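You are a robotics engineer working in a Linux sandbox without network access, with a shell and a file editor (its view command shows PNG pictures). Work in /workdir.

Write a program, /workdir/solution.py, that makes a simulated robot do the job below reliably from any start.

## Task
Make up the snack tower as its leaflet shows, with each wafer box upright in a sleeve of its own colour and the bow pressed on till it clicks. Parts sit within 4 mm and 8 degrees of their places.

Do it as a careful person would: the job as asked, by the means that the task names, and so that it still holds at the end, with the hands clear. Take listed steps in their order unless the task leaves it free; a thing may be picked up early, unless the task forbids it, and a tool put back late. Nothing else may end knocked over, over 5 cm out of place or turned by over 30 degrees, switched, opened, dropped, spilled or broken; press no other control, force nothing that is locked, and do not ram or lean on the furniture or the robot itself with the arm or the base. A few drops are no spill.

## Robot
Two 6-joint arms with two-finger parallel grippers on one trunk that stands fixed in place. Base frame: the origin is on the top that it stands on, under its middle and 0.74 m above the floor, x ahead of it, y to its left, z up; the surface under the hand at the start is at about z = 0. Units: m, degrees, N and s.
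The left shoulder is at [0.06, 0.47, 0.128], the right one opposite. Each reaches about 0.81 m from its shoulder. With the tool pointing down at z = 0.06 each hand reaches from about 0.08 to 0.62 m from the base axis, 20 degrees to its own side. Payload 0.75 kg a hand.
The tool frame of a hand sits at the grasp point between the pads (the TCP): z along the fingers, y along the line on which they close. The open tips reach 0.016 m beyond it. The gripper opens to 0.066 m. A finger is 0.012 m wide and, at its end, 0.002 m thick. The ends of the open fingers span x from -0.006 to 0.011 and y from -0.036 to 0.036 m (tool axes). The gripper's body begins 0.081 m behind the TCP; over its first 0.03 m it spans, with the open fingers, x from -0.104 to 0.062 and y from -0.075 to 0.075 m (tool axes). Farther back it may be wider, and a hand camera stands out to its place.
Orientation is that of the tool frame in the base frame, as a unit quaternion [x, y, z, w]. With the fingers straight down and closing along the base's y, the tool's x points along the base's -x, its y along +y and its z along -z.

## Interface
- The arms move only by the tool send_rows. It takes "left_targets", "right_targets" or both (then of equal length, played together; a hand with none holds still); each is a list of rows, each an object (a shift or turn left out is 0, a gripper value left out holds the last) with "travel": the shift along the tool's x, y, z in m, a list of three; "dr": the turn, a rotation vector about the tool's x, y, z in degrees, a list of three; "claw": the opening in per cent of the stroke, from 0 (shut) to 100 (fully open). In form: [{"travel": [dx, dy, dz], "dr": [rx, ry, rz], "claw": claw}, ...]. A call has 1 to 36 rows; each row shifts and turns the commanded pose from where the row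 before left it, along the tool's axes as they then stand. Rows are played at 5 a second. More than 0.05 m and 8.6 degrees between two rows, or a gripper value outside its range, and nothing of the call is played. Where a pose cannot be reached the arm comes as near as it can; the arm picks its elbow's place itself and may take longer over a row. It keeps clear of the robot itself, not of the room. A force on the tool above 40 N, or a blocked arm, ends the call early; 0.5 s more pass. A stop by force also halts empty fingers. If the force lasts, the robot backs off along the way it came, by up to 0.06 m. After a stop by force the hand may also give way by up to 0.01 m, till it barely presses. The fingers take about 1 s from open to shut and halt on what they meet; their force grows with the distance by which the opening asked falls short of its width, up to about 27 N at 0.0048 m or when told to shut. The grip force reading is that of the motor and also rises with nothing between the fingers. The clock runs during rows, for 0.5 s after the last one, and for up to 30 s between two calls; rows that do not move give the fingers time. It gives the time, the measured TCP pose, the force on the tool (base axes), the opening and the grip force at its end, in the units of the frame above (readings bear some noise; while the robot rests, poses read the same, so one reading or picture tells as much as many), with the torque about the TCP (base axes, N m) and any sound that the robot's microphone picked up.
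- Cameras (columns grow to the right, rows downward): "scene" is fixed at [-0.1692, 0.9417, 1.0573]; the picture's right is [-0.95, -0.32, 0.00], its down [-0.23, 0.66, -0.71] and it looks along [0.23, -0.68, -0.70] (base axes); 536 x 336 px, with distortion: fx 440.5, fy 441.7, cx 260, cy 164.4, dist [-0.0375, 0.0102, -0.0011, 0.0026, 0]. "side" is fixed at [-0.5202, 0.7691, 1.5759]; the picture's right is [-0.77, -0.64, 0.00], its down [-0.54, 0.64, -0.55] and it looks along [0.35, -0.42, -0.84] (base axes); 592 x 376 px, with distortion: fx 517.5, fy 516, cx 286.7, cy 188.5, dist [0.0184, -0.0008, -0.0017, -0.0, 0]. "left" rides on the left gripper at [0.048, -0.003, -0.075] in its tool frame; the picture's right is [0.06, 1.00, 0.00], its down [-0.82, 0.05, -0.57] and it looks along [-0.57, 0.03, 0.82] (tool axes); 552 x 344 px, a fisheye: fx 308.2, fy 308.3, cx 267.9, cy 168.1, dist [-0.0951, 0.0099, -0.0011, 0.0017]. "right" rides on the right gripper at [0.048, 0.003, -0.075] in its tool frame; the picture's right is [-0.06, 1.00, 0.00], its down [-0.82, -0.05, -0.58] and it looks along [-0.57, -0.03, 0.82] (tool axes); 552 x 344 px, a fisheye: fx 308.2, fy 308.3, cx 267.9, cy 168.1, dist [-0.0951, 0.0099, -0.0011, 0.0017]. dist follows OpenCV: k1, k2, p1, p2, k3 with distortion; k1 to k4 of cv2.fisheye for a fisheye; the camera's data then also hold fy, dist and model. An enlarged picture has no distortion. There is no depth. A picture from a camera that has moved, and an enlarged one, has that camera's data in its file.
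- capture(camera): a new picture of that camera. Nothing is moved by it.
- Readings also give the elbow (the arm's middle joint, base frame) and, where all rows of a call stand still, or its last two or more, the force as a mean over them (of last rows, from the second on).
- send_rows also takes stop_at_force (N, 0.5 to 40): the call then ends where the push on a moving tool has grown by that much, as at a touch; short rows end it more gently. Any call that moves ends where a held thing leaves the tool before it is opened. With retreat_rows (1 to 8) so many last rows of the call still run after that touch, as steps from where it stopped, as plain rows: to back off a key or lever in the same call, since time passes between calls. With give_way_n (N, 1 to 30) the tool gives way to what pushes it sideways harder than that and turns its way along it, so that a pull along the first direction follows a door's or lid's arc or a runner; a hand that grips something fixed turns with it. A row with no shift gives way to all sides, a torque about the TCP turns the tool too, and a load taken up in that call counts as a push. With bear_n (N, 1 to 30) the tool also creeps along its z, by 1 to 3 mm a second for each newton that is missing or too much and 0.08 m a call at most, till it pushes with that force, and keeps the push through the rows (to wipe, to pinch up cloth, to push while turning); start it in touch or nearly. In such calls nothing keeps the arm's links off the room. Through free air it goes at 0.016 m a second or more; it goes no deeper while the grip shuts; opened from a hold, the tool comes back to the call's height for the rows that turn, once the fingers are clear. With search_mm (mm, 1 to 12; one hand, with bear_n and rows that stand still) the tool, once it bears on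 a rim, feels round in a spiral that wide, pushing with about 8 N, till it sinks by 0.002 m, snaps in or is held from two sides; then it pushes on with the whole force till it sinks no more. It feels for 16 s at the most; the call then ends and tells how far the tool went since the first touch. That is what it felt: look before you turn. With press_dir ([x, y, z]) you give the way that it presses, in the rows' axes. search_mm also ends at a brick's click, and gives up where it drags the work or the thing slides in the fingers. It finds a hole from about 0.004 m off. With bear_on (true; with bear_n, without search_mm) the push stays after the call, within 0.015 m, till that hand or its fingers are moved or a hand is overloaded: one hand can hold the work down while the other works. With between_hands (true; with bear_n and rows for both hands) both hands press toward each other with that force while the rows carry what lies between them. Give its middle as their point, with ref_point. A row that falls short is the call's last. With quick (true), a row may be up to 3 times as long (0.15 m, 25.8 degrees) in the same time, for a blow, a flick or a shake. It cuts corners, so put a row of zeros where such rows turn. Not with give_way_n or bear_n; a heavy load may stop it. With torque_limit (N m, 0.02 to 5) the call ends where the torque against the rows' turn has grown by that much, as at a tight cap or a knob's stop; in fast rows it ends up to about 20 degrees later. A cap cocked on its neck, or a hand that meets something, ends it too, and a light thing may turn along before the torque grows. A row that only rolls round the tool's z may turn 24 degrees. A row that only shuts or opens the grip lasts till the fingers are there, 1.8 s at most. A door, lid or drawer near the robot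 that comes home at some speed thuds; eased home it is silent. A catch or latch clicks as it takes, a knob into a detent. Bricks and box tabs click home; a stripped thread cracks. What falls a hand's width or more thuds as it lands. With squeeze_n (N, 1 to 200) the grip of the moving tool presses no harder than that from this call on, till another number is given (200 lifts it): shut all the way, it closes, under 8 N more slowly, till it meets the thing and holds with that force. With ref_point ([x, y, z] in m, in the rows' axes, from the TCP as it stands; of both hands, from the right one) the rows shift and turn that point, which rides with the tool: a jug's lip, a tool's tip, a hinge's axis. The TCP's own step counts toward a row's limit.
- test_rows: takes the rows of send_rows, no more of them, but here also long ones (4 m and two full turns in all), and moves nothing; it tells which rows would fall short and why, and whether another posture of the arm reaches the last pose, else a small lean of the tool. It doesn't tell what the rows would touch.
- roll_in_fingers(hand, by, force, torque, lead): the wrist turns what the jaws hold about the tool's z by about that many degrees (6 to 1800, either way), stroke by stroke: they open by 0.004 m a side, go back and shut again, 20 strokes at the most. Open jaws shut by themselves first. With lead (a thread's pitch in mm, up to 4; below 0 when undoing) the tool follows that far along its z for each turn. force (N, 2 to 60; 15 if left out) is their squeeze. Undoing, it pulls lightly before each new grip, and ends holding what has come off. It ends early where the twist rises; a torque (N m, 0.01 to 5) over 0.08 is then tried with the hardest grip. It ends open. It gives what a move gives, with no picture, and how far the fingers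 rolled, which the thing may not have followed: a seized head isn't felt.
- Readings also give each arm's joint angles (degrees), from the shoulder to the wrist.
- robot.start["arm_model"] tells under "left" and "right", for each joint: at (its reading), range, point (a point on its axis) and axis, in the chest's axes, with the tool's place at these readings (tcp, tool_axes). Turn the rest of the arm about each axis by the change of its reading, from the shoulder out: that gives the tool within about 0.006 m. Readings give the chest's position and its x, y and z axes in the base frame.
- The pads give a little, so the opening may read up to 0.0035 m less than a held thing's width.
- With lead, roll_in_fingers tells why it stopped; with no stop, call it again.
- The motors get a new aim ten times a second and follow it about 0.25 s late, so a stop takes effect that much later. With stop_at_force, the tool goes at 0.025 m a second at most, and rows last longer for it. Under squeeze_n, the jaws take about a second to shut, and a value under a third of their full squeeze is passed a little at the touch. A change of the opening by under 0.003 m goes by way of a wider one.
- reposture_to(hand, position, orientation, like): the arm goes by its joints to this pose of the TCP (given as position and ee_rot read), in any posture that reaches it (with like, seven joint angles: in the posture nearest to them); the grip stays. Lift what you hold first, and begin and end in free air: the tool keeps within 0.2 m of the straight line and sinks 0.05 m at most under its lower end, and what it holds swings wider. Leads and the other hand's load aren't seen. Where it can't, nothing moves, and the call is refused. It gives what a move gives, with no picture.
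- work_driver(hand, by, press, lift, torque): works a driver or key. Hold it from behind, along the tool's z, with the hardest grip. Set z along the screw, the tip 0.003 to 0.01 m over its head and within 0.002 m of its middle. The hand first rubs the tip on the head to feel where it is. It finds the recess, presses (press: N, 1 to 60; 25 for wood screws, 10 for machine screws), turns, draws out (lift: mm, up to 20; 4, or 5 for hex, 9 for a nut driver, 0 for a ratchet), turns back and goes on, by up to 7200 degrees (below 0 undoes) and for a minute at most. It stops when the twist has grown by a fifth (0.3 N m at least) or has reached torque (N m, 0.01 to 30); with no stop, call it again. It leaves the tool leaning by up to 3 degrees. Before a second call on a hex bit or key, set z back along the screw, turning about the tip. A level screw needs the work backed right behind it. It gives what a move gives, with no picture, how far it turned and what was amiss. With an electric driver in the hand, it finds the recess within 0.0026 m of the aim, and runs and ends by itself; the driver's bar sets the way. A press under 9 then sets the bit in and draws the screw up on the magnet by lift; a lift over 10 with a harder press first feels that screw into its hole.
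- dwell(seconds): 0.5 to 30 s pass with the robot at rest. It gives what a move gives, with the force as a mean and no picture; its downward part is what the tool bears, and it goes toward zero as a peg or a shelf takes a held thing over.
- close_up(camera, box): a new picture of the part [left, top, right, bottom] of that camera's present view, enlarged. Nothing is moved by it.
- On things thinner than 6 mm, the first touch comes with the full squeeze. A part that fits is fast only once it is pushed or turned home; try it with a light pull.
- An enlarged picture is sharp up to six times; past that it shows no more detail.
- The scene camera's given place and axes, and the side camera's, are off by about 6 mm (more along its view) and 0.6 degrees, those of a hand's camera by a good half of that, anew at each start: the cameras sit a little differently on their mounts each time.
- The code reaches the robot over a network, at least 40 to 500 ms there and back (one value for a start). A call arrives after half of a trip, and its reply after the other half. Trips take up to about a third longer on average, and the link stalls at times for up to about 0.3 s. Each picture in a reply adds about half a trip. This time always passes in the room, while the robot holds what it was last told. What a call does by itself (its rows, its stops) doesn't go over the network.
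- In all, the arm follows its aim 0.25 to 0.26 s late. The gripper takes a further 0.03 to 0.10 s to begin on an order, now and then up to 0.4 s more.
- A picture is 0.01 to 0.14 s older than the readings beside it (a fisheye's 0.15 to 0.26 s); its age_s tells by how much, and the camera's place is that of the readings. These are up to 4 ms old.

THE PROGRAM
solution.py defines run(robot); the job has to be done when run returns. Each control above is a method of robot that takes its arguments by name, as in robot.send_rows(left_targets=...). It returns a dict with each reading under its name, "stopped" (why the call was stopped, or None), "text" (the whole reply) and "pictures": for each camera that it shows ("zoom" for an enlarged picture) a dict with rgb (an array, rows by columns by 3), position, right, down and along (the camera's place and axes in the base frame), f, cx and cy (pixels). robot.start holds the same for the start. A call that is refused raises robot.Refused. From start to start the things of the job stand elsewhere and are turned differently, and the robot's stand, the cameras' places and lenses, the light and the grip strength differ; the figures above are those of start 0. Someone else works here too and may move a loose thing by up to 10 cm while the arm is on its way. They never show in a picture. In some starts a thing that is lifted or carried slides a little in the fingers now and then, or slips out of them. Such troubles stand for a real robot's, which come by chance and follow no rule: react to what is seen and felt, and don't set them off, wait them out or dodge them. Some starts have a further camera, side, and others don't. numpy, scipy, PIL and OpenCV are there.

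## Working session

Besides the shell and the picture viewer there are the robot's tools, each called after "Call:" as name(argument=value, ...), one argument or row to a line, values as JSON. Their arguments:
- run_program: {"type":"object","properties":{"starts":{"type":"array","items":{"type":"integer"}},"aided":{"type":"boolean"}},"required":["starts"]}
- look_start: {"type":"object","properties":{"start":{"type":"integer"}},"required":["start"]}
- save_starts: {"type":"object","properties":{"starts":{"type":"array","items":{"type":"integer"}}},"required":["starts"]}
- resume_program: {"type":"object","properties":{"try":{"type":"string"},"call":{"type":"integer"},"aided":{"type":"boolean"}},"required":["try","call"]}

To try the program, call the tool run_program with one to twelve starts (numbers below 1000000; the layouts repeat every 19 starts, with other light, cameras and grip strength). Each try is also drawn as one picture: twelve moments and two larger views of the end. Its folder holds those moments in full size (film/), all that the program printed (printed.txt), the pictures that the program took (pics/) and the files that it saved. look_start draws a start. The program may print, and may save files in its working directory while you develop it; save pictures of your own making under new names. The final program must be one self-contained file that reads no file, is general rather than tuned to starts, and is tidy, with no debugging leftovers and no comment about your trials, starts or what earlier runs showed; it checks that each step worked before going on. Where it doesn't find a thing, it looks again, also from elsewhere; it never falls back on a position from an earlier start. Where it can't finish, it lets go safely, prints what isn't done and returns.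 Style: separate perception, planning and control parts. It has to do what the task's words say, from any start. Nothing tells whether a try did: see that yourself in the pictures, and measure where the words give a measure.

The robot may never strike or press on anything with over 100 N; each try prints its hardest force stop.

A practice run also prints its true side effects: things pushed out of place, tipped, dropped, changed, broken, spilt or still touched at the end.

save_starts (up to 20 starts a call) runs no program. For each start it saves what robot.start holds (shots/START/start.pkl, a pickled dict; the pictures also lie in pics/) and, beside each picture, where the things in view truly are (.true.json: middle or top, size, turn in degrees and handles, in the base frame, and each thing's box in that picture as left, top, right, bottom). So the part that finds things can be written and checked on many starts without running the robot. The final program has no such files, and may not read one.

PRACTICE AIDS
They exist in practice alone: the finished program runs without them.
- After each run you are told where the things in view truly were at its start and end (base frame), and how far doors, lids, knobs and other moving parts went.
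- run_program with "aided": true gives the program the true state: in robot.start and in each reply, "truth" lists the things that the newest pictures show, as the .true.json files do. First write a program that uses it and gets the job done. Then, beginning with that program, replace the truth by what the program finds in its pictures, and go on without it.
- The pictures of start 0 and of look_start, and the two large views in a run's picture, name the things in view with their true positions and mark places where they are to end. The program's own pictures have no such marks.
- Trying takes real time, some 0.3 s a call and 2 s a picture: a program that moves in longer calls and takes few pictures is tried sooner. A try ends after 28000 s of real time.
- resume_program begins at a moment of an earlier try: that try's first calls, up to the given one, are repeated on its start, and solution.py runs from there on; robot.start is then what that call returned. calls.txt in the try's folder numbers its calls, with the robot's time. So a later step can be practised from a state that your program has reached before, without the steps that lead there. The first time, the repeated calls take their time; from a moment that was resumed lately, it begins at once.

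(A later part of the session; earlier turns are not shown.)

```bash
cd /workdir; tail -5 /tmp/mon.txt; ls runs | tail -20; wc -l src/*.py
```

```text
nohup: failed to run command 'setsid': No such file or directory
013_start0
014_start12
014_start4
015_start12
015_start18
015_start4
016_start42
016_start43
016_start44
016_start50
016_start56
017_start4
018_start42
019_start4
020_start39
020_start40
020_start49
020_start52
020_start54
020_start55
   124 src/a_geometry.py
   179 src/b_kit.py
   102 src/c_robot.py
   278 src/d_vision.py
   117 src/e_calibration.py
   214 src/f_finding.py
   388 src/g_planning.py
   135 src/h_arm.py
   177 src/i_world.py
   442 src/j_job.py
  2156 total
```

```bash
cd /workdir; cat src/a_geometry.py src/b_kit.py src/c_robot.py
```

```text
import copy
import itertools
from contextlib import suppress
from dataclasses import dataclass, replace
from functools import cached_property

import cv2
import numpy as np
from scipy import ndimage
from scipy.optimize import least_squares
from scipy.sparse.csgraph import dijkstra
from scipy.spatial.distance import cdist
from scipy.spatial.transform import Rotation

# ======================================================================
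# Geometry helpers
# ======================================================================

DEG = np.pi / 180
UP = np.array([0.0, 0.0, 1.0])


def rot_x(a):
    c, s = np.cos(a), np.sin(a)
    return np.array([[1, 0, 0], [0, c, -s], [0, s, c]])


def rot_y(a):
    c, s = np.cos(a), np.sin(a)
    return np.array([[c, 0, s], [0, 1, 0], [-s, 0, c]])


def rot_z(a):
    c, s = np.cos(a), np.sin(a)
    return np.array([[c, -s, 0], [s, c, 0], [0, 0, 1]])


def rot_exp(vector):
    return cv2.Rodrigues(np.array(vector, float))[0]


def rot_log(R):
    return Rotation.from_matrix(R).as_rotvec()


def pose(p=(0, 0, 0), R=None):
    T = np.eye(4)
    T[:3, 3] = p
    if R is not None:
        T[:3, :3] = R
    return T


def inverse(T):
    return pose(-T[:3, :3].T @ T[:3, 3], T[:3, :3].T)


def apply(T, points):
    return np.asarray(points) @ T[:3, :3].T + T[:3, 3]


def nudged(T, step):
    """T shifted by step[:3] and turned about its own origin by step[3:], in the outer axes."""
    return pose(T[:3, 3] + step[:3], rot_exp(step[3:]) @ T[:3, :3])


def shifted(T, shift):
    return pose(T[:3, 3] + shift, T[:3, :3])


def levelled(T):
    return pose(T[:3, 3], rot_z(heading(T[:, 0])))


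def step_between(A, B):
    return np.r_[B[:3, 3] - A[:3, 3], rot_log(B[:3, :3] @ A[:3, :3].T)]


def unit(v):
    v = np.asarray(v, float)
    return v / (np.linalg.norm(v, axis=-1, keepdims=True) + 1e-12)


def norm(v):
    return float(np.linalg.norm(v))


def heading(v):
    return float(np.arctan2(v[1], v[0]))


def wrapped(angle, period=2 * np.pi):
    return (angle + period / 2) % period - period / 2


def grid(*axes):
    return np.stack(np.meshgrid(*axes, indexing="ij"), -1).reshape(-1, len(axes))


def spread_over(half, spacing):
    """Middles of equal cells that cover -half to half."""
    count = max(2, round(2 * half / spacing))
    return half * ((2 * np.arange(count) + 1) / count - 1)


def joined(pieces):
    return [np.concatenate(column) for column in zip(*pieces)]


def densified(polygon, count):
    return np.concatenate([np.linspace(a, b, count, endpoint=False) for a, b in zip(polygon, np.roll(polygon, -1, 0))])


def segment(a, b):
    """Sample points along a straight line, with its direction at each."""
    a, b = np.array(a, float), np.array(b, float)
    count = int(np.clip(norm(b - a) / 0.004, 1, 16))
    return a + np.outer((np.arange(count) + 0.5) / count, b - a), np.tile(unit(b - a), (count, 1))


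def circle(radius, height):
    """Sample points along a level circle, with its direction at each."""
    a = np.linspace(0, 2 * np.pi, int(np.clip(radius / 0.0007, 12, 72)), endpoint=False)
    return np.c_[radius * np.cos(a), radius * np.sin(a), 0 * a + height], np.c_[-np.sin(a), np.cos(a), 0 * a]


# ======================================================================
# Models: the parts of the kit
# ======================================================================

GREEN, ORANGE, PURPLE, RED, PINK, GOLD, WOOD, BLACK, GREY, ANY = range(10)


@dataclass
class Solid:
    """A block or a cylinder of one colour; with a wall it is an open sleeve or ring."""

    colour: int
    frame: np.ndarray
    half: np.ndarray
    round: bool = False
    wall: float = 0.0

    def moved(self, T):
        return replace(self, frame=T @ self.frame)

    @property
    def corners(self):
        """Points round the lower and then round the upper face."""
        a = np.linspace(0, 2 * np.pi, max(16, int(self.half[0] / 0.0015)), endpoint=False)
        ring = np.c_[np.cos(a), np.sin(a)] if self.round else [(1, 1), (-1, 1), (-1, -1), (1, -1)]
        return apply(self.frame, [(x, y, z) for z in (-1, 1) for x, y in ring] * self.half)

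    def hit(self, eye, rays):
        """How far each ray runs before it meets the solid (inf where it misses)."""
        origin, rays = apply(inverse(self.frame), eye), rays @ self.frame[:3, :3] + 1e-12
        middle, spread = -origin[2] / rays[:, 2], self.half[2] / np.abs(rays[:, 2])
        enter, leave = self._crossing(origin, rays, self.half)
        enter, leave = np.maximum(enter, middle - spread), np.minimum(leave, middle + spread)
        if self.wall:
            hole_enter, hole_leave = self._crossing(origin, rays, self.half - self.wall)
            enter = np.where((hole_enter < enter) & (enter < hole_leave), hole_leave, enter)
        return np.where((0 < enter) & (enter < leave), enter, np.inf)

    def _crossing(self, origin, rays, half):
        if self.round:
            a, b = (rays[:, :2] ** 2).sum(1), rays[:, :2] @ origin[:2]
            square = b * b - a * (origin[:2] @ origin[:2] - half[0] ** 2)
            root = np.sign(square) * np.sqrt(np.abs(square))
            return (-b - root) / a, (-b + root) / a
        middle, spread = -origin[:2] / rays[:, :2], half[:2] / np.abs(rays[:, :2])
        return (middle - spread).max(1), (middle + spread).min(1)

    def distance(self, points):
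        """Signed distance of points from the solid, its hole taken as filled."""
        local = np.abs(apply(inverse(self.frame), points))
        if self.round:
            local = np.stack([np.hypot(local[..., 0], local[..., 1]), 0 * local[..., 1], local[..., 2]], -1)
        excess = local - self.half * [1, 1e3 if self.round else 1, 1]
        return np.linalg.norm(np.maximum(excess, 0), axis=-1) + np.minimum(excess.max(-1), 0)

    def edges(self, eye):
        """Points along the edges and the outline as seen from the eye, with the edges' directions."""
        x, y, z = self.half
        levels = [(0, z), (0, -z)] + ([(self.wall, z)] if self.wall else [])
        if self.round:
            origin = apply(inverse(self.frame), eye)
            turn = np.arccos(min(0.9, x / (np.hypot(*origin[:2]) + 1e-9)))
            uprights = [(x * np.cos(a), x * np.sin(a)) for a in heading(origin) + np.array([-turn, turn])]
            pieces = [circle(x - inset, level) for inset, level in levels]
        else:
            signs = np.array([(1, 1), (-1, 1), (-1, -1), (1, -1), (1, 1)])
            uprights = signs[:4] * (x, y)
            pieces = [segment([*a * (x - inset, y - inset), level], [*b * (x - inset, y - inset), level])
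                      for inset, level in levels for a, b in zip(signs, signs[1:])]
        pieces += [segment([*at, -z], [*at, z]) for at in uprights]
        points, directions = joined(pieces)
        return apply(self.frame, points), directions @ self.frame[:3, :3].T

    def patches(self):
        """Points spread over the outer faces, each with its outward normal scaled by its area."""
        spacing = min(0.025, np.sqrt(np.prod(np.sort(self.half)[1:])) / 2.6)
        ticks = [spread_over(h, spacing) for h in self.half]
        pieces = []
        for axis, sign in itertools.product([2] if self.round else range(3), (-1, 1)):
            face = grid(*[[sign * self.half[i]] if i == axis else ticks[i] for i in range(3)])
            area = 4 * self.half.prod() / self.half[axis] / len(face)
            if self.round:
                face = face[np.hypot(face[:, 0], face[:, 1]) < self.half[0]]
            if axis < 2 or not self.wall:
                pieces.append((face, np.tile(sign * area * np.eye(3)[axis], (len(face), 1))))
        if self.round:
            angle, height = grid(np.arange(12) * 30 * DEG, ticks[2]).T
            outward = np.c_[np.cos(angle), np.sin(angle), 0 * angle]
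            area = 4 * np.pi * self.half[0] * self.half[2] / len(angle)
            pieces.append((outward * self.half[0] + np.outer(height, UP), outward * area))
        points, normals = joined(pieces)
        return apply(self.frame, points), normals @ self.frame[:3, :3].T


def block(colour, size, bottom, top, at=(0, 0), yaw=0.0, wall=0.0):
    half = np.array([*size, top - bottom]) / 2
    return Solid(colour, pose([*at, (bottom + top) / 2], rot_z(yaw)), half, False, wall)


def cylinder(colour, diameter, bottom, top, at=(0, 0), wall=0.0):
    return replace(block(colour, (diameter, diameter), bottom, top, at, wall=wall), round=True)


def cast(solids, eye, rays):
    """Distance and colour of what each ray meets first."""
    distances = np.array([solid.hit(eye, rays) for solid in solids])
    colours = np.array([solid.colour for solid in solids])[distances.argmin(0)]
    nearest = distances.min(0)
    return nearest, np.where(np.isfinite(nearest), colours, ANY)


class Shape:
    """A rigid body made of solids.

    marks are the solids whose colour gives it away, rests the orientations in which it can lie on the table,
    and period the turn about its own z after which it looks the same (0 for a round thing).
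    """

    def __init__(self, name, solids, marks=None, rests=(), period=2 * np.pi):
        self.name, self.solids, self.period = name, solids, period
        self.rests, self.colour = [np.eye(3), *rests], solids[0].colour
        self.corners = np.concatenate([solid.corners for solid in solids])
        self.bottom, self.top = self.corners[:, 2].min(), self.corners[:, 2].max()
        patches = [(*s.patches(), s.colour) for s in marks or solids]
        self.points, self.normals, self.colours = joined([(p, n, np.full(len(p), c)) for p, n, c in patches])

    def at(self, T):
        return [solid.moved(T) for solid in self.solids]

    def moved(self, T):
        """The same body, described in other axes."""
        other = copy.copy(self)
        other.solids, other.corners = self.at(T), apply(T, self.corners)
        other.points, other.normals = apply(T, self.points), self.normals @ T[:3, :3].T
        return other

    def resting(self, R, xy, ground):
        """The pose with the orientation R whose lowest point touches the ground."""
        return pose([*xy, ground - (self.corners @ R[2]).min()], R)


def around(radius, angle):
    return radius * np.cos(angle), radius * np.sin(angle)


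BOARD_TOP = 0.009
DISC, SLEEVE_TOP, POST_TOP = 0.008, 0.0337, 0.1103
SLEEVES = [block((ORANGE, GREEN)[k % 2], (0.0235, 0.0518), DISC, SLEEVE_TOP, around(0.0644, a), a, 0.0027)
           for k, a in enumerate((30 + 60 * np.arange(6)) * DEG)]
POST = cylinder(PINK, 0.054, DISC, POST_TOP)
BASE = Shape("tower base", [cylinder(GOLD, 0.196, 0, DISC), POST, *SLEEVES], [POST, *SLEEVES])
PEG = Shape("peg", [block(WOOD, (0.0196, 0.0196), POST_TOP, 0.121), block(WOOD, (0.013, 0.013), 0.121, 0.127)])

TRAY, RING_TOP, KNOB_TOP, PIN_TOP = 0.005, 0.026, 0.063, 0.073
RINGS = [cylinder(PINK, 0.0299, TRAY, RING_TOP, around(0.047, a), 0.0023) for a in (45 + 90 * np.arange(4)) * DEG]
KNOB = block(PINK, (0.0278, 0.0278), TRAY, KNOB_TOP)
TIER = Shape("upper tier", [KNOB, *RINGS, cylinder(GOLD, 0.156, 0, TRAY), cylinder(WOOD, 0.007, KNOB_TOP, PIN_TOP)],
             [KNOB, *RINGS], period=90 * DEG)

GREEN_BOX, ORANGE_BOX = (Shape(f"{name} box", [block(colour, (0.016, 0.044), -0.0475, 0.0475)], None,
                               [rot_y(90 * DEG), rot_x(90 * DEG)], np.pi)
                         for name, colour in (("green", GREEN), ("orange", ORANGE)))
TUBE = Shape("tube", [cylinder(PURPLE, 0.022, -0.038, 0.038)], None, [rot_y(90 * DEG)], 0)
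STEM = cylinder(RED, 0.0215, 0, 0.025)
BOW = Shape("bow", [cylinder(RED, 0.038, 0.025, 0.037), cylinder(RED, 0.029, 0.037, 0.046), STEM], None, [rot_y(70 * DEG)], 0)

PLANK = block(WOOD, (0.3, 0.64), 0, BOARD_TOP)
HOLDERS = ([block(WOOD, (0.029, 0.057), BOARD_TOP, 0.021, at, wall=0.005) for at in grid([-0.089, 0, 0.089], [0.19, 0.275])]
           + [cylinder(WOOD, 0.035, BOARD_TOP, 0.021, (-0.109 + 0.032 * (k % 2), -0.152 - 0.047 * k), 0.005)
              for k in range(4)])
BOARD = Shape("board", [PLANK, *HOLDERS], [PLANK])

CARD = pose(R=rot_y(-62 * DEG))
DRAWINGS = [solid.moved(CARD) for solid in (cylinder(GOLD, 0.104, 0, 0.0005, (0.068, -0.124)),
                                            block(ORANGE, (0.04, 0.03), 0, 0.0005, (0.046, 0.044)),
                                            block(GREEN, (0.04, 0.02), 0, 0.0005, (0.045, 0.011)))]
LEAFLET = Shape("leaflet", [block(ANY, (0.3, 0.42), -0.17, 0, (0.15, 0)).moved(CARD), DRAWINGS[0]], DRAWINGS)


# ======================================================================
# Models: the robot
# ======================================================================

SIDES = {"left": 1, "right": -1}
UPPER_ARM, FOREARM, HAND = np.hypot(0.3, 0.06), 0.3, 0.2
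ELBOW_BEND = np.arctan2(0.06, 0.3)
LOWEST = np.radians([-165, -98, 30, -165, 14, -165])
HIGHEST = np.radians([165, 66, 170, 165, 120, 165])
STROKE = 0.066

# Outline of one finger as its hand's camera sees it, from the inner base round the tip (y from the pad).
FINGER_OUTLINE = np.array([[-22.65, 6.15, -45], [-0.6, 0.1, 16], [9.7, 0.15, 16], [17.35, 19.95, -25],
                           [25, 30, -42], [22, 34, -62], [-20, 34, -66], [-24, 6, -62]]) / 1000


def shoulder(side):
    return np.array([0.06, 0.47 * SIDES[side], 0.128])


def arm_points(side, q):
    """Elbow, wrist and tool orientation at the joint angles q."""
    turned = rot_z(q[0])
    forearm = turned @ rot_y(q[1] + q[2])
    elbow = shoulder(side) + turned @ rot_y(q[1] + ELBOW_BEND)[:, 2] * UPPER_ARM
    return elbow, elbow + forearm[:, 2] * FOREARM, forearm @ rot_z(q[3]) @ rot_y(q[4]) @ rot_z(q[5])


def tool_pose(side, q):
    _, wrist, R = arm_points(side, q)
    return pose(wrist + R[:, 2] * HAND, R)


def joints_for(side, T):
    """Joint angles for a tool pose, elbow up; a pose out of reach gives the stretched arm."""
    wrist = T[:3, 3] - T[:3, 2] * HAND - shoulder(side)
    bend = np.arccos(np.clip((wrist @ wrist - UPPER_ARM ** 2 - FOREARM ** 2) / (2 * UPPER_ARM * FOREARM), -1, 1))
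    lean = (np.arctan2(np.hypot(*wrist[:2]), wrist[2])
            - np.arctan2(FOREARM * np.sin(bend), UPPER_ARM + FOREARM * np.cos(bend)))
    M = (rot_z(heading(wrist)) @ rot_y(lean + bend)).T @ T[:3, :3]
    return np.array([heading(wrist), lean - ELBOW_BEND, bend + ELBOW_BEND, np.arctan2(M[1, 2], M[0, 2]),
                     np.arccos(np.clip(M[2, 2], -1, 1)), np.arctan2(M[2, 1], -M[2, 0])])


def within_limits(q):
    return bool(np.all((LOWEST < q) & (q < HIGHEST)))


def pointing_down(yaw=0.0, tilt=0.0):
    """Fingers down and the camera looking along yaw; a negative tilt swings the fingertips that way."""
    return rot_z(yaw) @ np.diag([-1.0, 1.0, -1.0]) @ rot_y(tilt)


def finger_outlines(opening):
    return [(FINGER_OUTLINE + [0, opening / 2, 0]) * [1, sign, 1] for sign in (1, -1)]


def finger_points(opening):
    """Points on the outside of both fingers."""
    z = np.array([16, 10, 3, -5, -14, -24, -35, -45, -60])
    far, near = np.maximum(-0.6 - 0.361 * (16 - z), -24), 9.7 + 0.186 * (16 - z)
    thickness = np.interp(-z, [-16, 3, 25, 45], [2, 12, 20, 30])
    one = np.concatenate([np.c_[far + u * (near - far), v * thickness, z] for u, v in grid([0, 0.5, 1], [0, 1])]) / 1000
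    return np.concatenate([(one + [0, opening / 2, 0]) * [1, sign, 1] for sign in (1, -1)])


def spanning(x, y, z):
    """A black block from its extents in millimetres."""
    low, high = np.array([x, y, z]).T / 1000
    return Solid(BLACK, pose((low + high) / 2), (high - low) / 2)


def lattice(solid, spacing):
    """Points all over the surface of a block."""
    points = grid(*[np.linspace(-1, 1, int(2 * half / spacing) + 2) for half in solid.half])
    return apply(solid.frame, points[np.abs(points).max(1) == 1] * solid.half)


HAND_BLOCKS = [spanning((-20, 18), (-75, 75), (-88, -64)), spanning((-39, 62), (-23, 23), (-92, -69)),
               spanning((-113, -39), (-23, 23), (-134, -92)), spanning((-39, 25), (-35, 35), (-230, -90))]
HAND_POINTS = np.concatenate([lattice(solid, 0.028) for solid in HAND_BLOCKS])
ROBOT_STAND = [cylinder(BLACK, 0.108, 0, 0.07), cylinder(BLACK, 0.05, 0, 0.8)] + [
    cylinder(BLACK, diameter, 0, height, shoulder(side)[:2])
    for side in SIDES for diameter, height in ((0.2, 0.015), (0.12, 0.16))]
# The space round an arm's foot that the robot will not let its hand enter: the radius every 15 degrees, and the height.
FOOT_RADII, FOOT_HEIGHT = np.array([112, 116, 123, 119, 115, 107, 114, 121, 125]) / 1000, 0.092


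def foot_gap(side, points):
    x, y, z = (points - shoulder(side) * [1, 1, 0]).T
    radii = np.interp(np.abs(np.arctan2(y, x)) / (15 * DEG), np.arange(len(FOOT_RADII)), FOOT_RADII)
    return np.maximum(np.hypot(x, y) - radii, z - FOOT_HEIGHT).min()


def arm_solids(side, q, opening):
    """The hand, the fingers and the forearm as obstacles."""
    fingers = [spanning((-12, 16), sorted([sign * 500 * opening, sign * (500 * opening + 16)]), (-64, 16)) for sign in (1, -1)]
    elbow, wrist, _ = arm_points(side, q)
    forearm = cylinder(BLACK, 0.08, 0, FOREARM).moved(pose(elbow, rot_z(q[0]) @ rot_y(q[1] + q[2])))
    return [solid.moved(tool_pose(side, q)) for solid in HAND_BLOCKS + fingers] + [forearm]
```

```bash
cd /workdir; cat src/d_vision.py src/e_calibration.py
```

```text
# ======================================================================
# Perception: pictures, colours and fitting shapes to them
# ======================================================================

# Hue (degrees), saturation and greatest brightness of each colour, once the table top is balanced to grey.
COLOUR_RANGES = [
    (GREEN, (64, 150), (0.16, 2), 2),
    (GREEN, (49, 70), (0.30, 2), 0.36),
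    (ORANGE, (10, 28), (0.58, 2), 2),
    (ORANGE, (10, 24), (0.25, 2), 2),
    (PURPLE, (250, 334), (0.14, 2), 2),
    (RED, (352, 368), (0.52, 2), 2),
    (PINK, (334, 357), (0.24, 0.58), 2),
    (GOLD, (30, 66), (0.57, 2), 2),
    (GOLD, (43, 66), (0.20, 2), 2),
    (WOOD, (26, 41), (0.27, 0.55), 2),
    (GREY, (-180, 540), (-1, 0.12), 2),
]
# How much an edge counts where the colour beside it is off; the glossy tubes mirror what is around them.
OFF_COLOUR = np.where(np.arange(ANY + 1) == PURPLE, 0.6, 0.25)
RIBBON_GRAIN = 0.0013


def band(value, low, high, softness):
    return np.clip(np.minimum(value - low, high - value) / softness + 0.5, 0, 1)


def colour_shares(rgb):
    """For each pixel, how well it matches each colour (0 to 1)."""
    hue, saturation, value = cv2.split(cv2.cvtColor(rgb, cv2.COLOR_RGB2HSV))
    shares = np.zeros((*hue.shape, ANY + 1), np.float32)
    lit = band(value * saturation, 0.035, 2, 0.03)
    for colour, (low, high), saturations, brightest in COLOUR_RANGES:
        middle = (low + high) / 2
        match = band(wrapped(hue - middle, 360) + middle, low, high, 4) * band(saturation, *saturations, 0.1)
        match *= band(value, 0.25, 2, 0.1) if colour == GREY else lit * band(value, -1, brightest, 0.08)
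        shares[..., colour] = np.maximum(shares[..., colour], match)
    shares[..., BLACK] = band(value, -1, 0.33, 0.15) * band(value * saturation, -1, 0.07, 0.04)
    return shares


def white_balance(pictures):
    """Channel gains that turn the colourless parts of the pictures grey."""
    pixels = np.concatenate([p["rgb"][::4, ::4].reshape(-1, 3) for p in pictures]).astype(np.float32)
    pixels = pixels[(pixels.max(1) > 90) & (pixels.max(1) < 235)]
    gains = np.ones(3, np.float32)
    for limit in (0.3, 0.2, 0.15):
        balanced = pixels * gains
        grey = pixels[np.ptp(balanced, axis=1) < limit * balanced.max(1)]
        gains = 1 / np.median(grey / grey.mean(1, keepdims=True), axis=0)
    return gains


def small_holes(mask):
    """The holes in a mask that are smaller than the blob around them, as print on a coloured face is."""
    filled = ndimage.binary_fill_holes(mask)
    labels, count = ndimage.label(filled)
    solid = ndimage.mean(mask, labels, np.arange(count + 1)) > 0.5
    return filled & solid[labels]


def camera_pose(picture):
    u, _, vt = np.linalg.svd(np.array([picture["right"], picture["down"], picture["along"]]).T)
    return pose(picture["position"], u @ vt)


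class View:
    """A hand camera's picture with its pose; what the fingers cover counts as not seen."""

    def __init__(self, picture, gains, tool, mount, opening):
        self.picture, self.f = picture, picture["f"]
        self.tool, self.pose = tool, tool @ mount
        raw = picture["rgb"]
        rgb = cv2.GaussianBlur(np.clip(raw * gains / 255, 0, 1).astype(np.float32), (0, 0), 0.6)
        self.lab = cv2.cvtColor(rgb, cv2.COLOR_RGB2Lab)
        self.shares = np.float16(colour_shares(rgb))
        self.glare = ndimage.binary_opening(raw.min(2) > 205, iterations=2)
        covered = np.uint8(ndimage.binary_opening(raw.max(2) < 4, iterations=3))
        for outline in finger_outlines(opening) if opening is not None else []:
            cv2.fillPoly(covered, [np.int32(self.project(apply(tool, densified(outline, 8))).round())], 1)
        self.seen = cv2.dilate(covered, np.ones((7, 7), np.uint8)) == 0
        self.seen[[0, 1, -2, -1]] = self.seen[:, [0, 1, -2, -1]] = False

    @cached_property
    def evidence(self):
        """For each pixel and colour: 1 where it shows, -1 where the ground shows, near 0 where that is hidden."""
        shares = np.float32(self.shares)
        for colour in (GREEN, ORANGE, PURPLE, RED):
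            closed = cv2.morphologyEx(shares[..., colour], cv2.MORPH_CLOSE, np.ones((5, 5), np.uint8))
            shares[..., colour] = np.maximum(closed, small_holes(closed > 0.5))
        screen = np.maximum(shares[..., [GREEN, ORANGE, PURPLE, RED, PINK, BLACK]].max(2) * 0.6, self.glare * 0.8)
        evidence = shares - (1 - shares) * (1 - screen[..., None])
        return np.float16(cv2.GaussianBlur(evidence, (0, 0), 1.2) * self.seen[..., None])

    def moved(self, T):
        other = copy.copy(self)
        other.tool, other.pose = T @ self.tool, T @ self.pose
        return other

    def explain(self, solids):
        """Takes the colours of known solids out of the evidence."""
        for solid in solids:
            mask = np.zeros(self.seen.shape, np.uint8)
            cv2.fillConvexPoly(mask, cv2.convexHull(np.int32(self.project(solid.corners).clip(-999, 999).round())), 1)
            self.evidence[cv2.dilate(mask, np.ones((5, 5), np.uint8)) > 0, solid.colour] = 0

    def shows(self, points):
        return self.seen[self.index(self.project(points))]

    @property
    def eye(self):
        return self.pose[:3, 3]

    def project(self, points):
        return self.pixels(apply(inverse(self.pose), points))

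    def pixels(self, local):
        """Pixel coordinates of points given in the camera's own axes."""
        p = self.picture
        x, y, z = local[..., 0], local[..., 1], local[..., 2]
        if p.get("model") == "fisheye":
            radius = np.sqrt(x * x + y * y) + 1e-9
            angle = np.arctan2(radius, z)
            square, (k1, k2, k3, k4) = np.minimum(angle * angle, 2), p["dist"]
            scale = angle * (1 + square * (k1 + square * (k2 + square * (k3 + square * k4)))) / radius
        else:
            scale = 1 / np.maximum(z, 1e-3)
        return np.stack([p["f"] * scale * x + p["cx"], p.get("fy", p["f"]) * scale * y + p["cy"]], -1)

    def index(self, pixels):
        """Rows and columns of the nearest pixels; points outside land on the unseen border."""
        height, width = self.seen.shape
        return (np.clip(pixels[..., 1] + 0.5, 0, height - 1).astype(np.intp),
                np.clip(pixels[..., 0] + 0.5, 0, width - 1).astype(np.intp))


@dataclass
class Fit:
    pose: np.ndarray
    quality: float
    samples: int
    information: np.ndarray


def shape_edges(shape, others=()):
    """A source of edges for fit_edges: those of a shape that show past itself and other solids."""
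    def edges(view, T):
        solids = shape.at(T)
        points, directions = joined([solid.edges(view.eye) for solid in solids])
        distance, rays = np.linalg.norm(points - view.eye, axis=1), unit(points - view.eye)
        aside = unit(np.cross(rays, directions)) * 1.5 / view.f
        depth, colours = cast(solids + list(others), view.eye, np.concatenate([rays, rays - aside, rays + aside]))
        shows = depth[:len(rays)] > distance - 0.0006
        return points[shows], directions[shows], colours.reshape(3, -1)[1:].T[shows]
    return edges


def finger_edges(opening):
    """A source of edges for fit_edges: the straight sides and the tips of both fingers."""
    def edges(view, T):
        pieces = []
        for outline, colours in zip(finger_outlines(opening), ([ANY, BLACK], [BLACK, ANY])):
            points, directions = joined([segment(a, b) for a, b in zip(outline[:3], outline[1:4])])
            pieces.append((apply(T, points), directions @ T[:3, :3].T, np.tile(colours, (len(points), 1))))
        return joined(pieces)
    return edges


def trace_edges(view, points, directions, colours, origin, span):
    """Searches across each model edge for picture edges with the right colours on both sides.

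    Gives their offsets, their strengths, and how a pose step about origin shifts the model edge. Offsets count in
    pixels, but in coarser steps along the ragged outline of the red ribbon.
    """
    ragged = (colours == RED).any(1, keepdims=True)
    grain = np.maximum(np.linalg.norm(points - view.eye, axis=1, keepdims=True) / view.f, RIBBON_GRAIN * ragged)
    across = unit(np.cross(points - view.eye, directions))
    at = view.project(points)
    step = view.project(points + across * grain) - at
    ticks = np.arange(-span - 2, span + 2.1, 0.5)
    path = (at[:, None] + ticks[:, None] * step[:, None]).astype(np.float32)
    rows, columns = view.index(path)
    profile = cv2.remap(view.lab, path[..., 0], path[..., 1], cv2.INTER_LINEAR)
    slope = np.linalg.norm(profile[:, 2:] - profile[:, :-2], axis=2)
    before, peak, after = slope[:, 2:-4], slope[:, 3:-3], slope[:, 4:-2]
    offsets = ticks[4:-4] + 0.25 * np.clip((before - after) / np.minimum(before - 2 * peak + after, -1e-6), -1, 1)
    strength = (peak >= before) * (peak > after) * peak ** 2 / (peak ** 2 + 2.5 ** 2)
    for side, window in enumerate((np.s_[:, :-8], np.s_[:, 8:])):
        own, other = colours[:, side, None], colours[:, 1 - side, None]
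        pixel = rows[window], columns[window]
        foreign = 1 - 0.85 * view.shares[(*pixel, other)]
        native = OFF_COLOUR[own] + (1 - OFF_COLOUR[own]) * view.shares[(*pixel, own)]
        strength *= view.seen[pixel] * np.where((own == ANY) | (own == GOLD), foreign, native)
    shows = view.seen[view.index(at)] & (colours != RED).any(1)
    jacobian = np.c_[across, np.cross(points - origin, across)] / grain
    return offsets[shows], strength[shows], jacobian[shows], (colours[:, 0] != colours[:, 1])[shows]


def fit_edges(edges, T, views, spread, spans=(8, 4, 2), prior=None):
    """Refines a pose till the model's edges lie on the pictures' edges.

    spread is the doubt about the prior pose (T if none is given): three shifts and three turns.
    """
    prior, stiffness = T if prior is None else prior, np.diag(1 / np.square(spread))
    for span in spans:
        sources = [(view, *edges(view, T)) for view in views]
        traces = [trace_edges(*source, T[:3, 3], span) for source in sources if len(source[1])]
        if not sum(len(trace[0]) for trace in traces):
            return Fit(T, 0.0, 0, stiffness)
        offsets, strength, jacobian, telling = joined(traces)
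        step, away = np.zeros(6), step_between(prior, T)
        for width in np.geomspace(span / 2, max(0.6, span / 6), 7):
            misses = offsets - (jacobian @ step)[:, None]
            votes = strength * np.exp(-0.5 * (misses / width) ** 2)
            total = votes.sum(1) + 0.08
            information = jacobian.T @ (jacobian * (votes.sum(1) / total)[:, None]) / max(1.0, width) ** 2
            pull = jacobian.T @ ((votes * misses).sum(1) / total) / max(1.0, width) ** 2
            step += np.linalg.solve(information + stiffness, pull - stiffness @ (away + step))
        T = nudged(T, step)
    support = (strength * np.exp(-0.5 * (offsets - (jacobian @ step)[:, None]) ** 2)).max(1)
    return Fit(T, float(support[telling].sum() / (telling.sum() + 1)), int(telling.sum()), information + stiffness)


def doubt(shift, turn, height=None, tilt=None):
    """A spread for fit_edges from metres and degrees; height and tilt may be known better than the rest."""
    tilt = turn if tilt is None else tilt
    return np.array([shift, shift, shift if height is None else height, tilt * DEG, tilt * DEG, turn * DEG])


def coverage(shape, poses, views):
    """For each pose: the evidence for the shape's colours over its outline, and the area that tells anything."""
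    gain, area = np.zeros(len(poses)), np.zeros(len(poses))
    points, normals = np.float32(shape.points), np.float32(shape.normals)
    for view in views:
        M = np.float32(inverse(view.pose) @ poses)
        local = points @ M[:, :3, :3].transpose(0, 2, 1) + M[:, None, :3, 3]
        eye = -np.einsum("nij,ni->nj", M[:, :3, :3], M[:, :3, 3])
        facing = np.maximum(eye @ normals.T - (points * normals).sum(1), 0) / np.linalg.norm(eye, axis=1)[:, None]
        evidence = facing * view.evidence[(*view.index(view.pixels(local)), shape.colours)]
        gain, area = gain + evidence.sum(1), area + np.abs(evidence).sum(1)
    return gain, area


def nudged_many(T, steps):
    poses = np.tile(T, (len(steps), 1, 1))
    poses[:, :3, 3] += steps[:, :3]
    poses[:, :3, :3] = Rotation.from_rotvec(steps[:, 3:]).as_matrix() @ T[:3, :3]
    return poses


def climb(shape, T, views, spread, rounds=6, count=60):
    """Improves a pose by random search on its coverage; gives the pose and that coverage."""
    random = np.random.default_rng(0)
    for scale in np.geomspace(1, 0.2, rounds):
        steps = random.normal(size=(count, 6)) * spread * scale
        steps[0] = 0
        order = np.argsort(-coverage(shape, nudged_many(T, steps), views)[0])
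        poses = nudged_many(T, np.array([steps[order[0]], steps[order[:count // 10]].mean(0)]))
        gains = coverage(shape, poses, views)[0]
        T = poses[gains.argmax()]
    return T, gains.max()


def level_poses(xs, ys, z, yaws):
    steps = grid(xs, ys, [z], [0], [0], yaws)
    return nudged_many(np.eye(4), steps)


def ranked(shape, poses, views):
    """The poses in the order of their coverage, the best first."""
    gains = np.concatenate([coverage(shape, part, views)[0] for part in np.array_split(poses, len(poses) // 400 + 1)])
    return poses[np.argsort(-gains)]


def best_of(shape, poses, views):
    return ranked(shape, poses, views)[0]


# ======================================================================
# Perception: where the hands and their cameras truly are
# ======================================================================

OFFSET_DOUBT = np.radians([1.5, 1.0, 1.0, 3.5, 2.0, 2.5])
SHIFT_DOUBT = 0.005
VIEW_DOUBT = doubt(0.0012, 0.45)


class Trouble(Exception):
    """A step did not work; the message says what was seen or felt."""


class Hindrance(Trouble):
    """A trouble that has left all things where they were."""


@dataclass
class Shot:
    """A picture with the joint angles that were read and the opening of the fingers."""

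    picture: dict
    joints: np.ndarray
    opening: float


class HandEye:
    """Turns an arm's readings and pictures into true poses and views."""

    def __init__(self, side, mount):
        self.side, self.mount = side, mount
        self.offsets, self.gains, self.open_view = np.zeros(6), np.ones(3), None

    def view(self, shot):
        tool = tool_pose(self.side, shot.joints + self.offsets)
        return View(shot.picture, self.gains, tool, self.mount, shot.opening)

    def learn_mount(self, shots):
        """Finds the camera's place on the hand from where the open fingers show."""
        self.gains = white_balance([shot.picture for shot in shots])
        views = [View(shot.picture, self.gains, np.eye(4), self.mount, None) for shot in shots[::2]]
        fit = fit_edges(finger_edges(shots[0].opening), np.eye(4), views, doubt(0.004, 0.25), (40, 28, 18, 10, 5, 2))
        if fit.quality < 0.35:
            raise Trouble(f"the {self.side} camera does not show its fingers")
        self.mount = inverse(fit.pose) @ self.mount
        self.open_view = self.view(shots[0])

    def shows(self, tool, points):
        """Which of the points would be in the picture with the open hand at this pose."""
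        return self.open_view.moved(tool @ inverse(self.open_view.tool)).shows(points)


def search_base(view):
    """The tower base's rough pose from one view, with nothing known about it."""
    post = Shape("post", [POST])
    T = best_of(post, level_poses(np.arange(0.08, 0.5, 0.01), np.arange(-0.2, 0.2, 0.01), BOARD_TOP, [0]), [view])
    near = np.array([-0.008, 0, 0.008])
    return best_of(BASE, level_poses(T[0, 3] + near, T[1, 3] + near, BOARD_TOP, np.arange(0, 120, 8) * DEG), [view])


def sight_base(view, guess, shift):
    """Fits the tower base in a view whose own pose may be off by some degrees."""
    rough, _ = climb(BASE, guess, [view], doubt(shift, 3, 0.002, 1), rounds=8)
    return fit_edges(shape_edges(BASE), rough, [view], doubt(0.02, 4), (10, 7, 5, 3, 2))


def solve_offsets(hands, sightings, base):
    """Sets the joint offsets with which all sightings show the base at one place; gives that place."""
    def unpack(x):
        return dict(zip(hands, x[4:].reshape(-1, 6))), pose(x[:3], rot_z(x[3]))

    def errors(x):
        offsets, T = unpack(x)
        parts = [weight @ step_between(T, tool_pose(side, joints + offsets[side]) @ in_tool)
                 for side, joints, in_tool, weight in sightings]
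        for side, offset in offsets.items():
            usual = joints_for(side, pose([0.28, 0.2 * SIDES[side], 0.1], pointing_down()))
            shift = (tool_pose(side, usual + offset) - tool_pose(side, usual))[:3, 3]
            parts += [offset / OFFSET_DOUBT, shift / SHIFT_DOUBT]
        return np.concatenate([*parts, [(x[2] - BOARD_TOP) / 0.0005]])

    first = np.concatenate([base[:3, 3], [heading(base[:, 0])], *(hand.offsets for hand in hands.values())])
    offsets, base = unpack(least_squares(errors, first, loss="soft_l1", f_scale=2, x_scale=0.01).x)
    for side, hand in hands.items():
        hand.offsets = offsets[side]
    return base


def calibrate(hands, shots):
    """Learns both arms' errors from their shots of the tower base; gives the base's pose."""
    sightings, base = [], None
    for side, hand in hands.items():
        hand.learn_mount(shots[side])
        waiting = list(shots[side])
        for shot in shots[side] * 2:
            if not any(shot is other for other in waiting):
                continue
            view, own = hand.view(shot), sum(entry[0] == side for entry in sightings)
            if own:
                fit = sight_base(view, base, 0.015 / own)
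            else:
                guess = search_base(view)
                if base is not None:
                    turn = heading(base[:, 0]) + wrapped(heading(guess[:, 0]) - heading(base[:, 0]), 120 * DEG)
                    guess = pose(guess[:3, 3], rot_z(turn))
                fit = sight_base(view, guess, 0.004)
            if fit.quality > 0.42 and fit.samples > 300:
                covariance = 4 * np.linalg.inv(fit.information) + np.diag(VIEW_DOUBT ** 2)
                weight = np.linalg.inv(np.linalg.cholesky(covariance))
                sightings.append((side, shot.joints, inverse(view.tool) @ fit.pose, weight))
                base = solve_offsets(hands, sightings, fit.pose if base is None else base)
                waiting = [other for other in waiting if other is not shot]
        if len(shots[side]) - len(waiting) < 2:
            raise Trouble(f"the {side} camera does not find the tower base")
    return base
```

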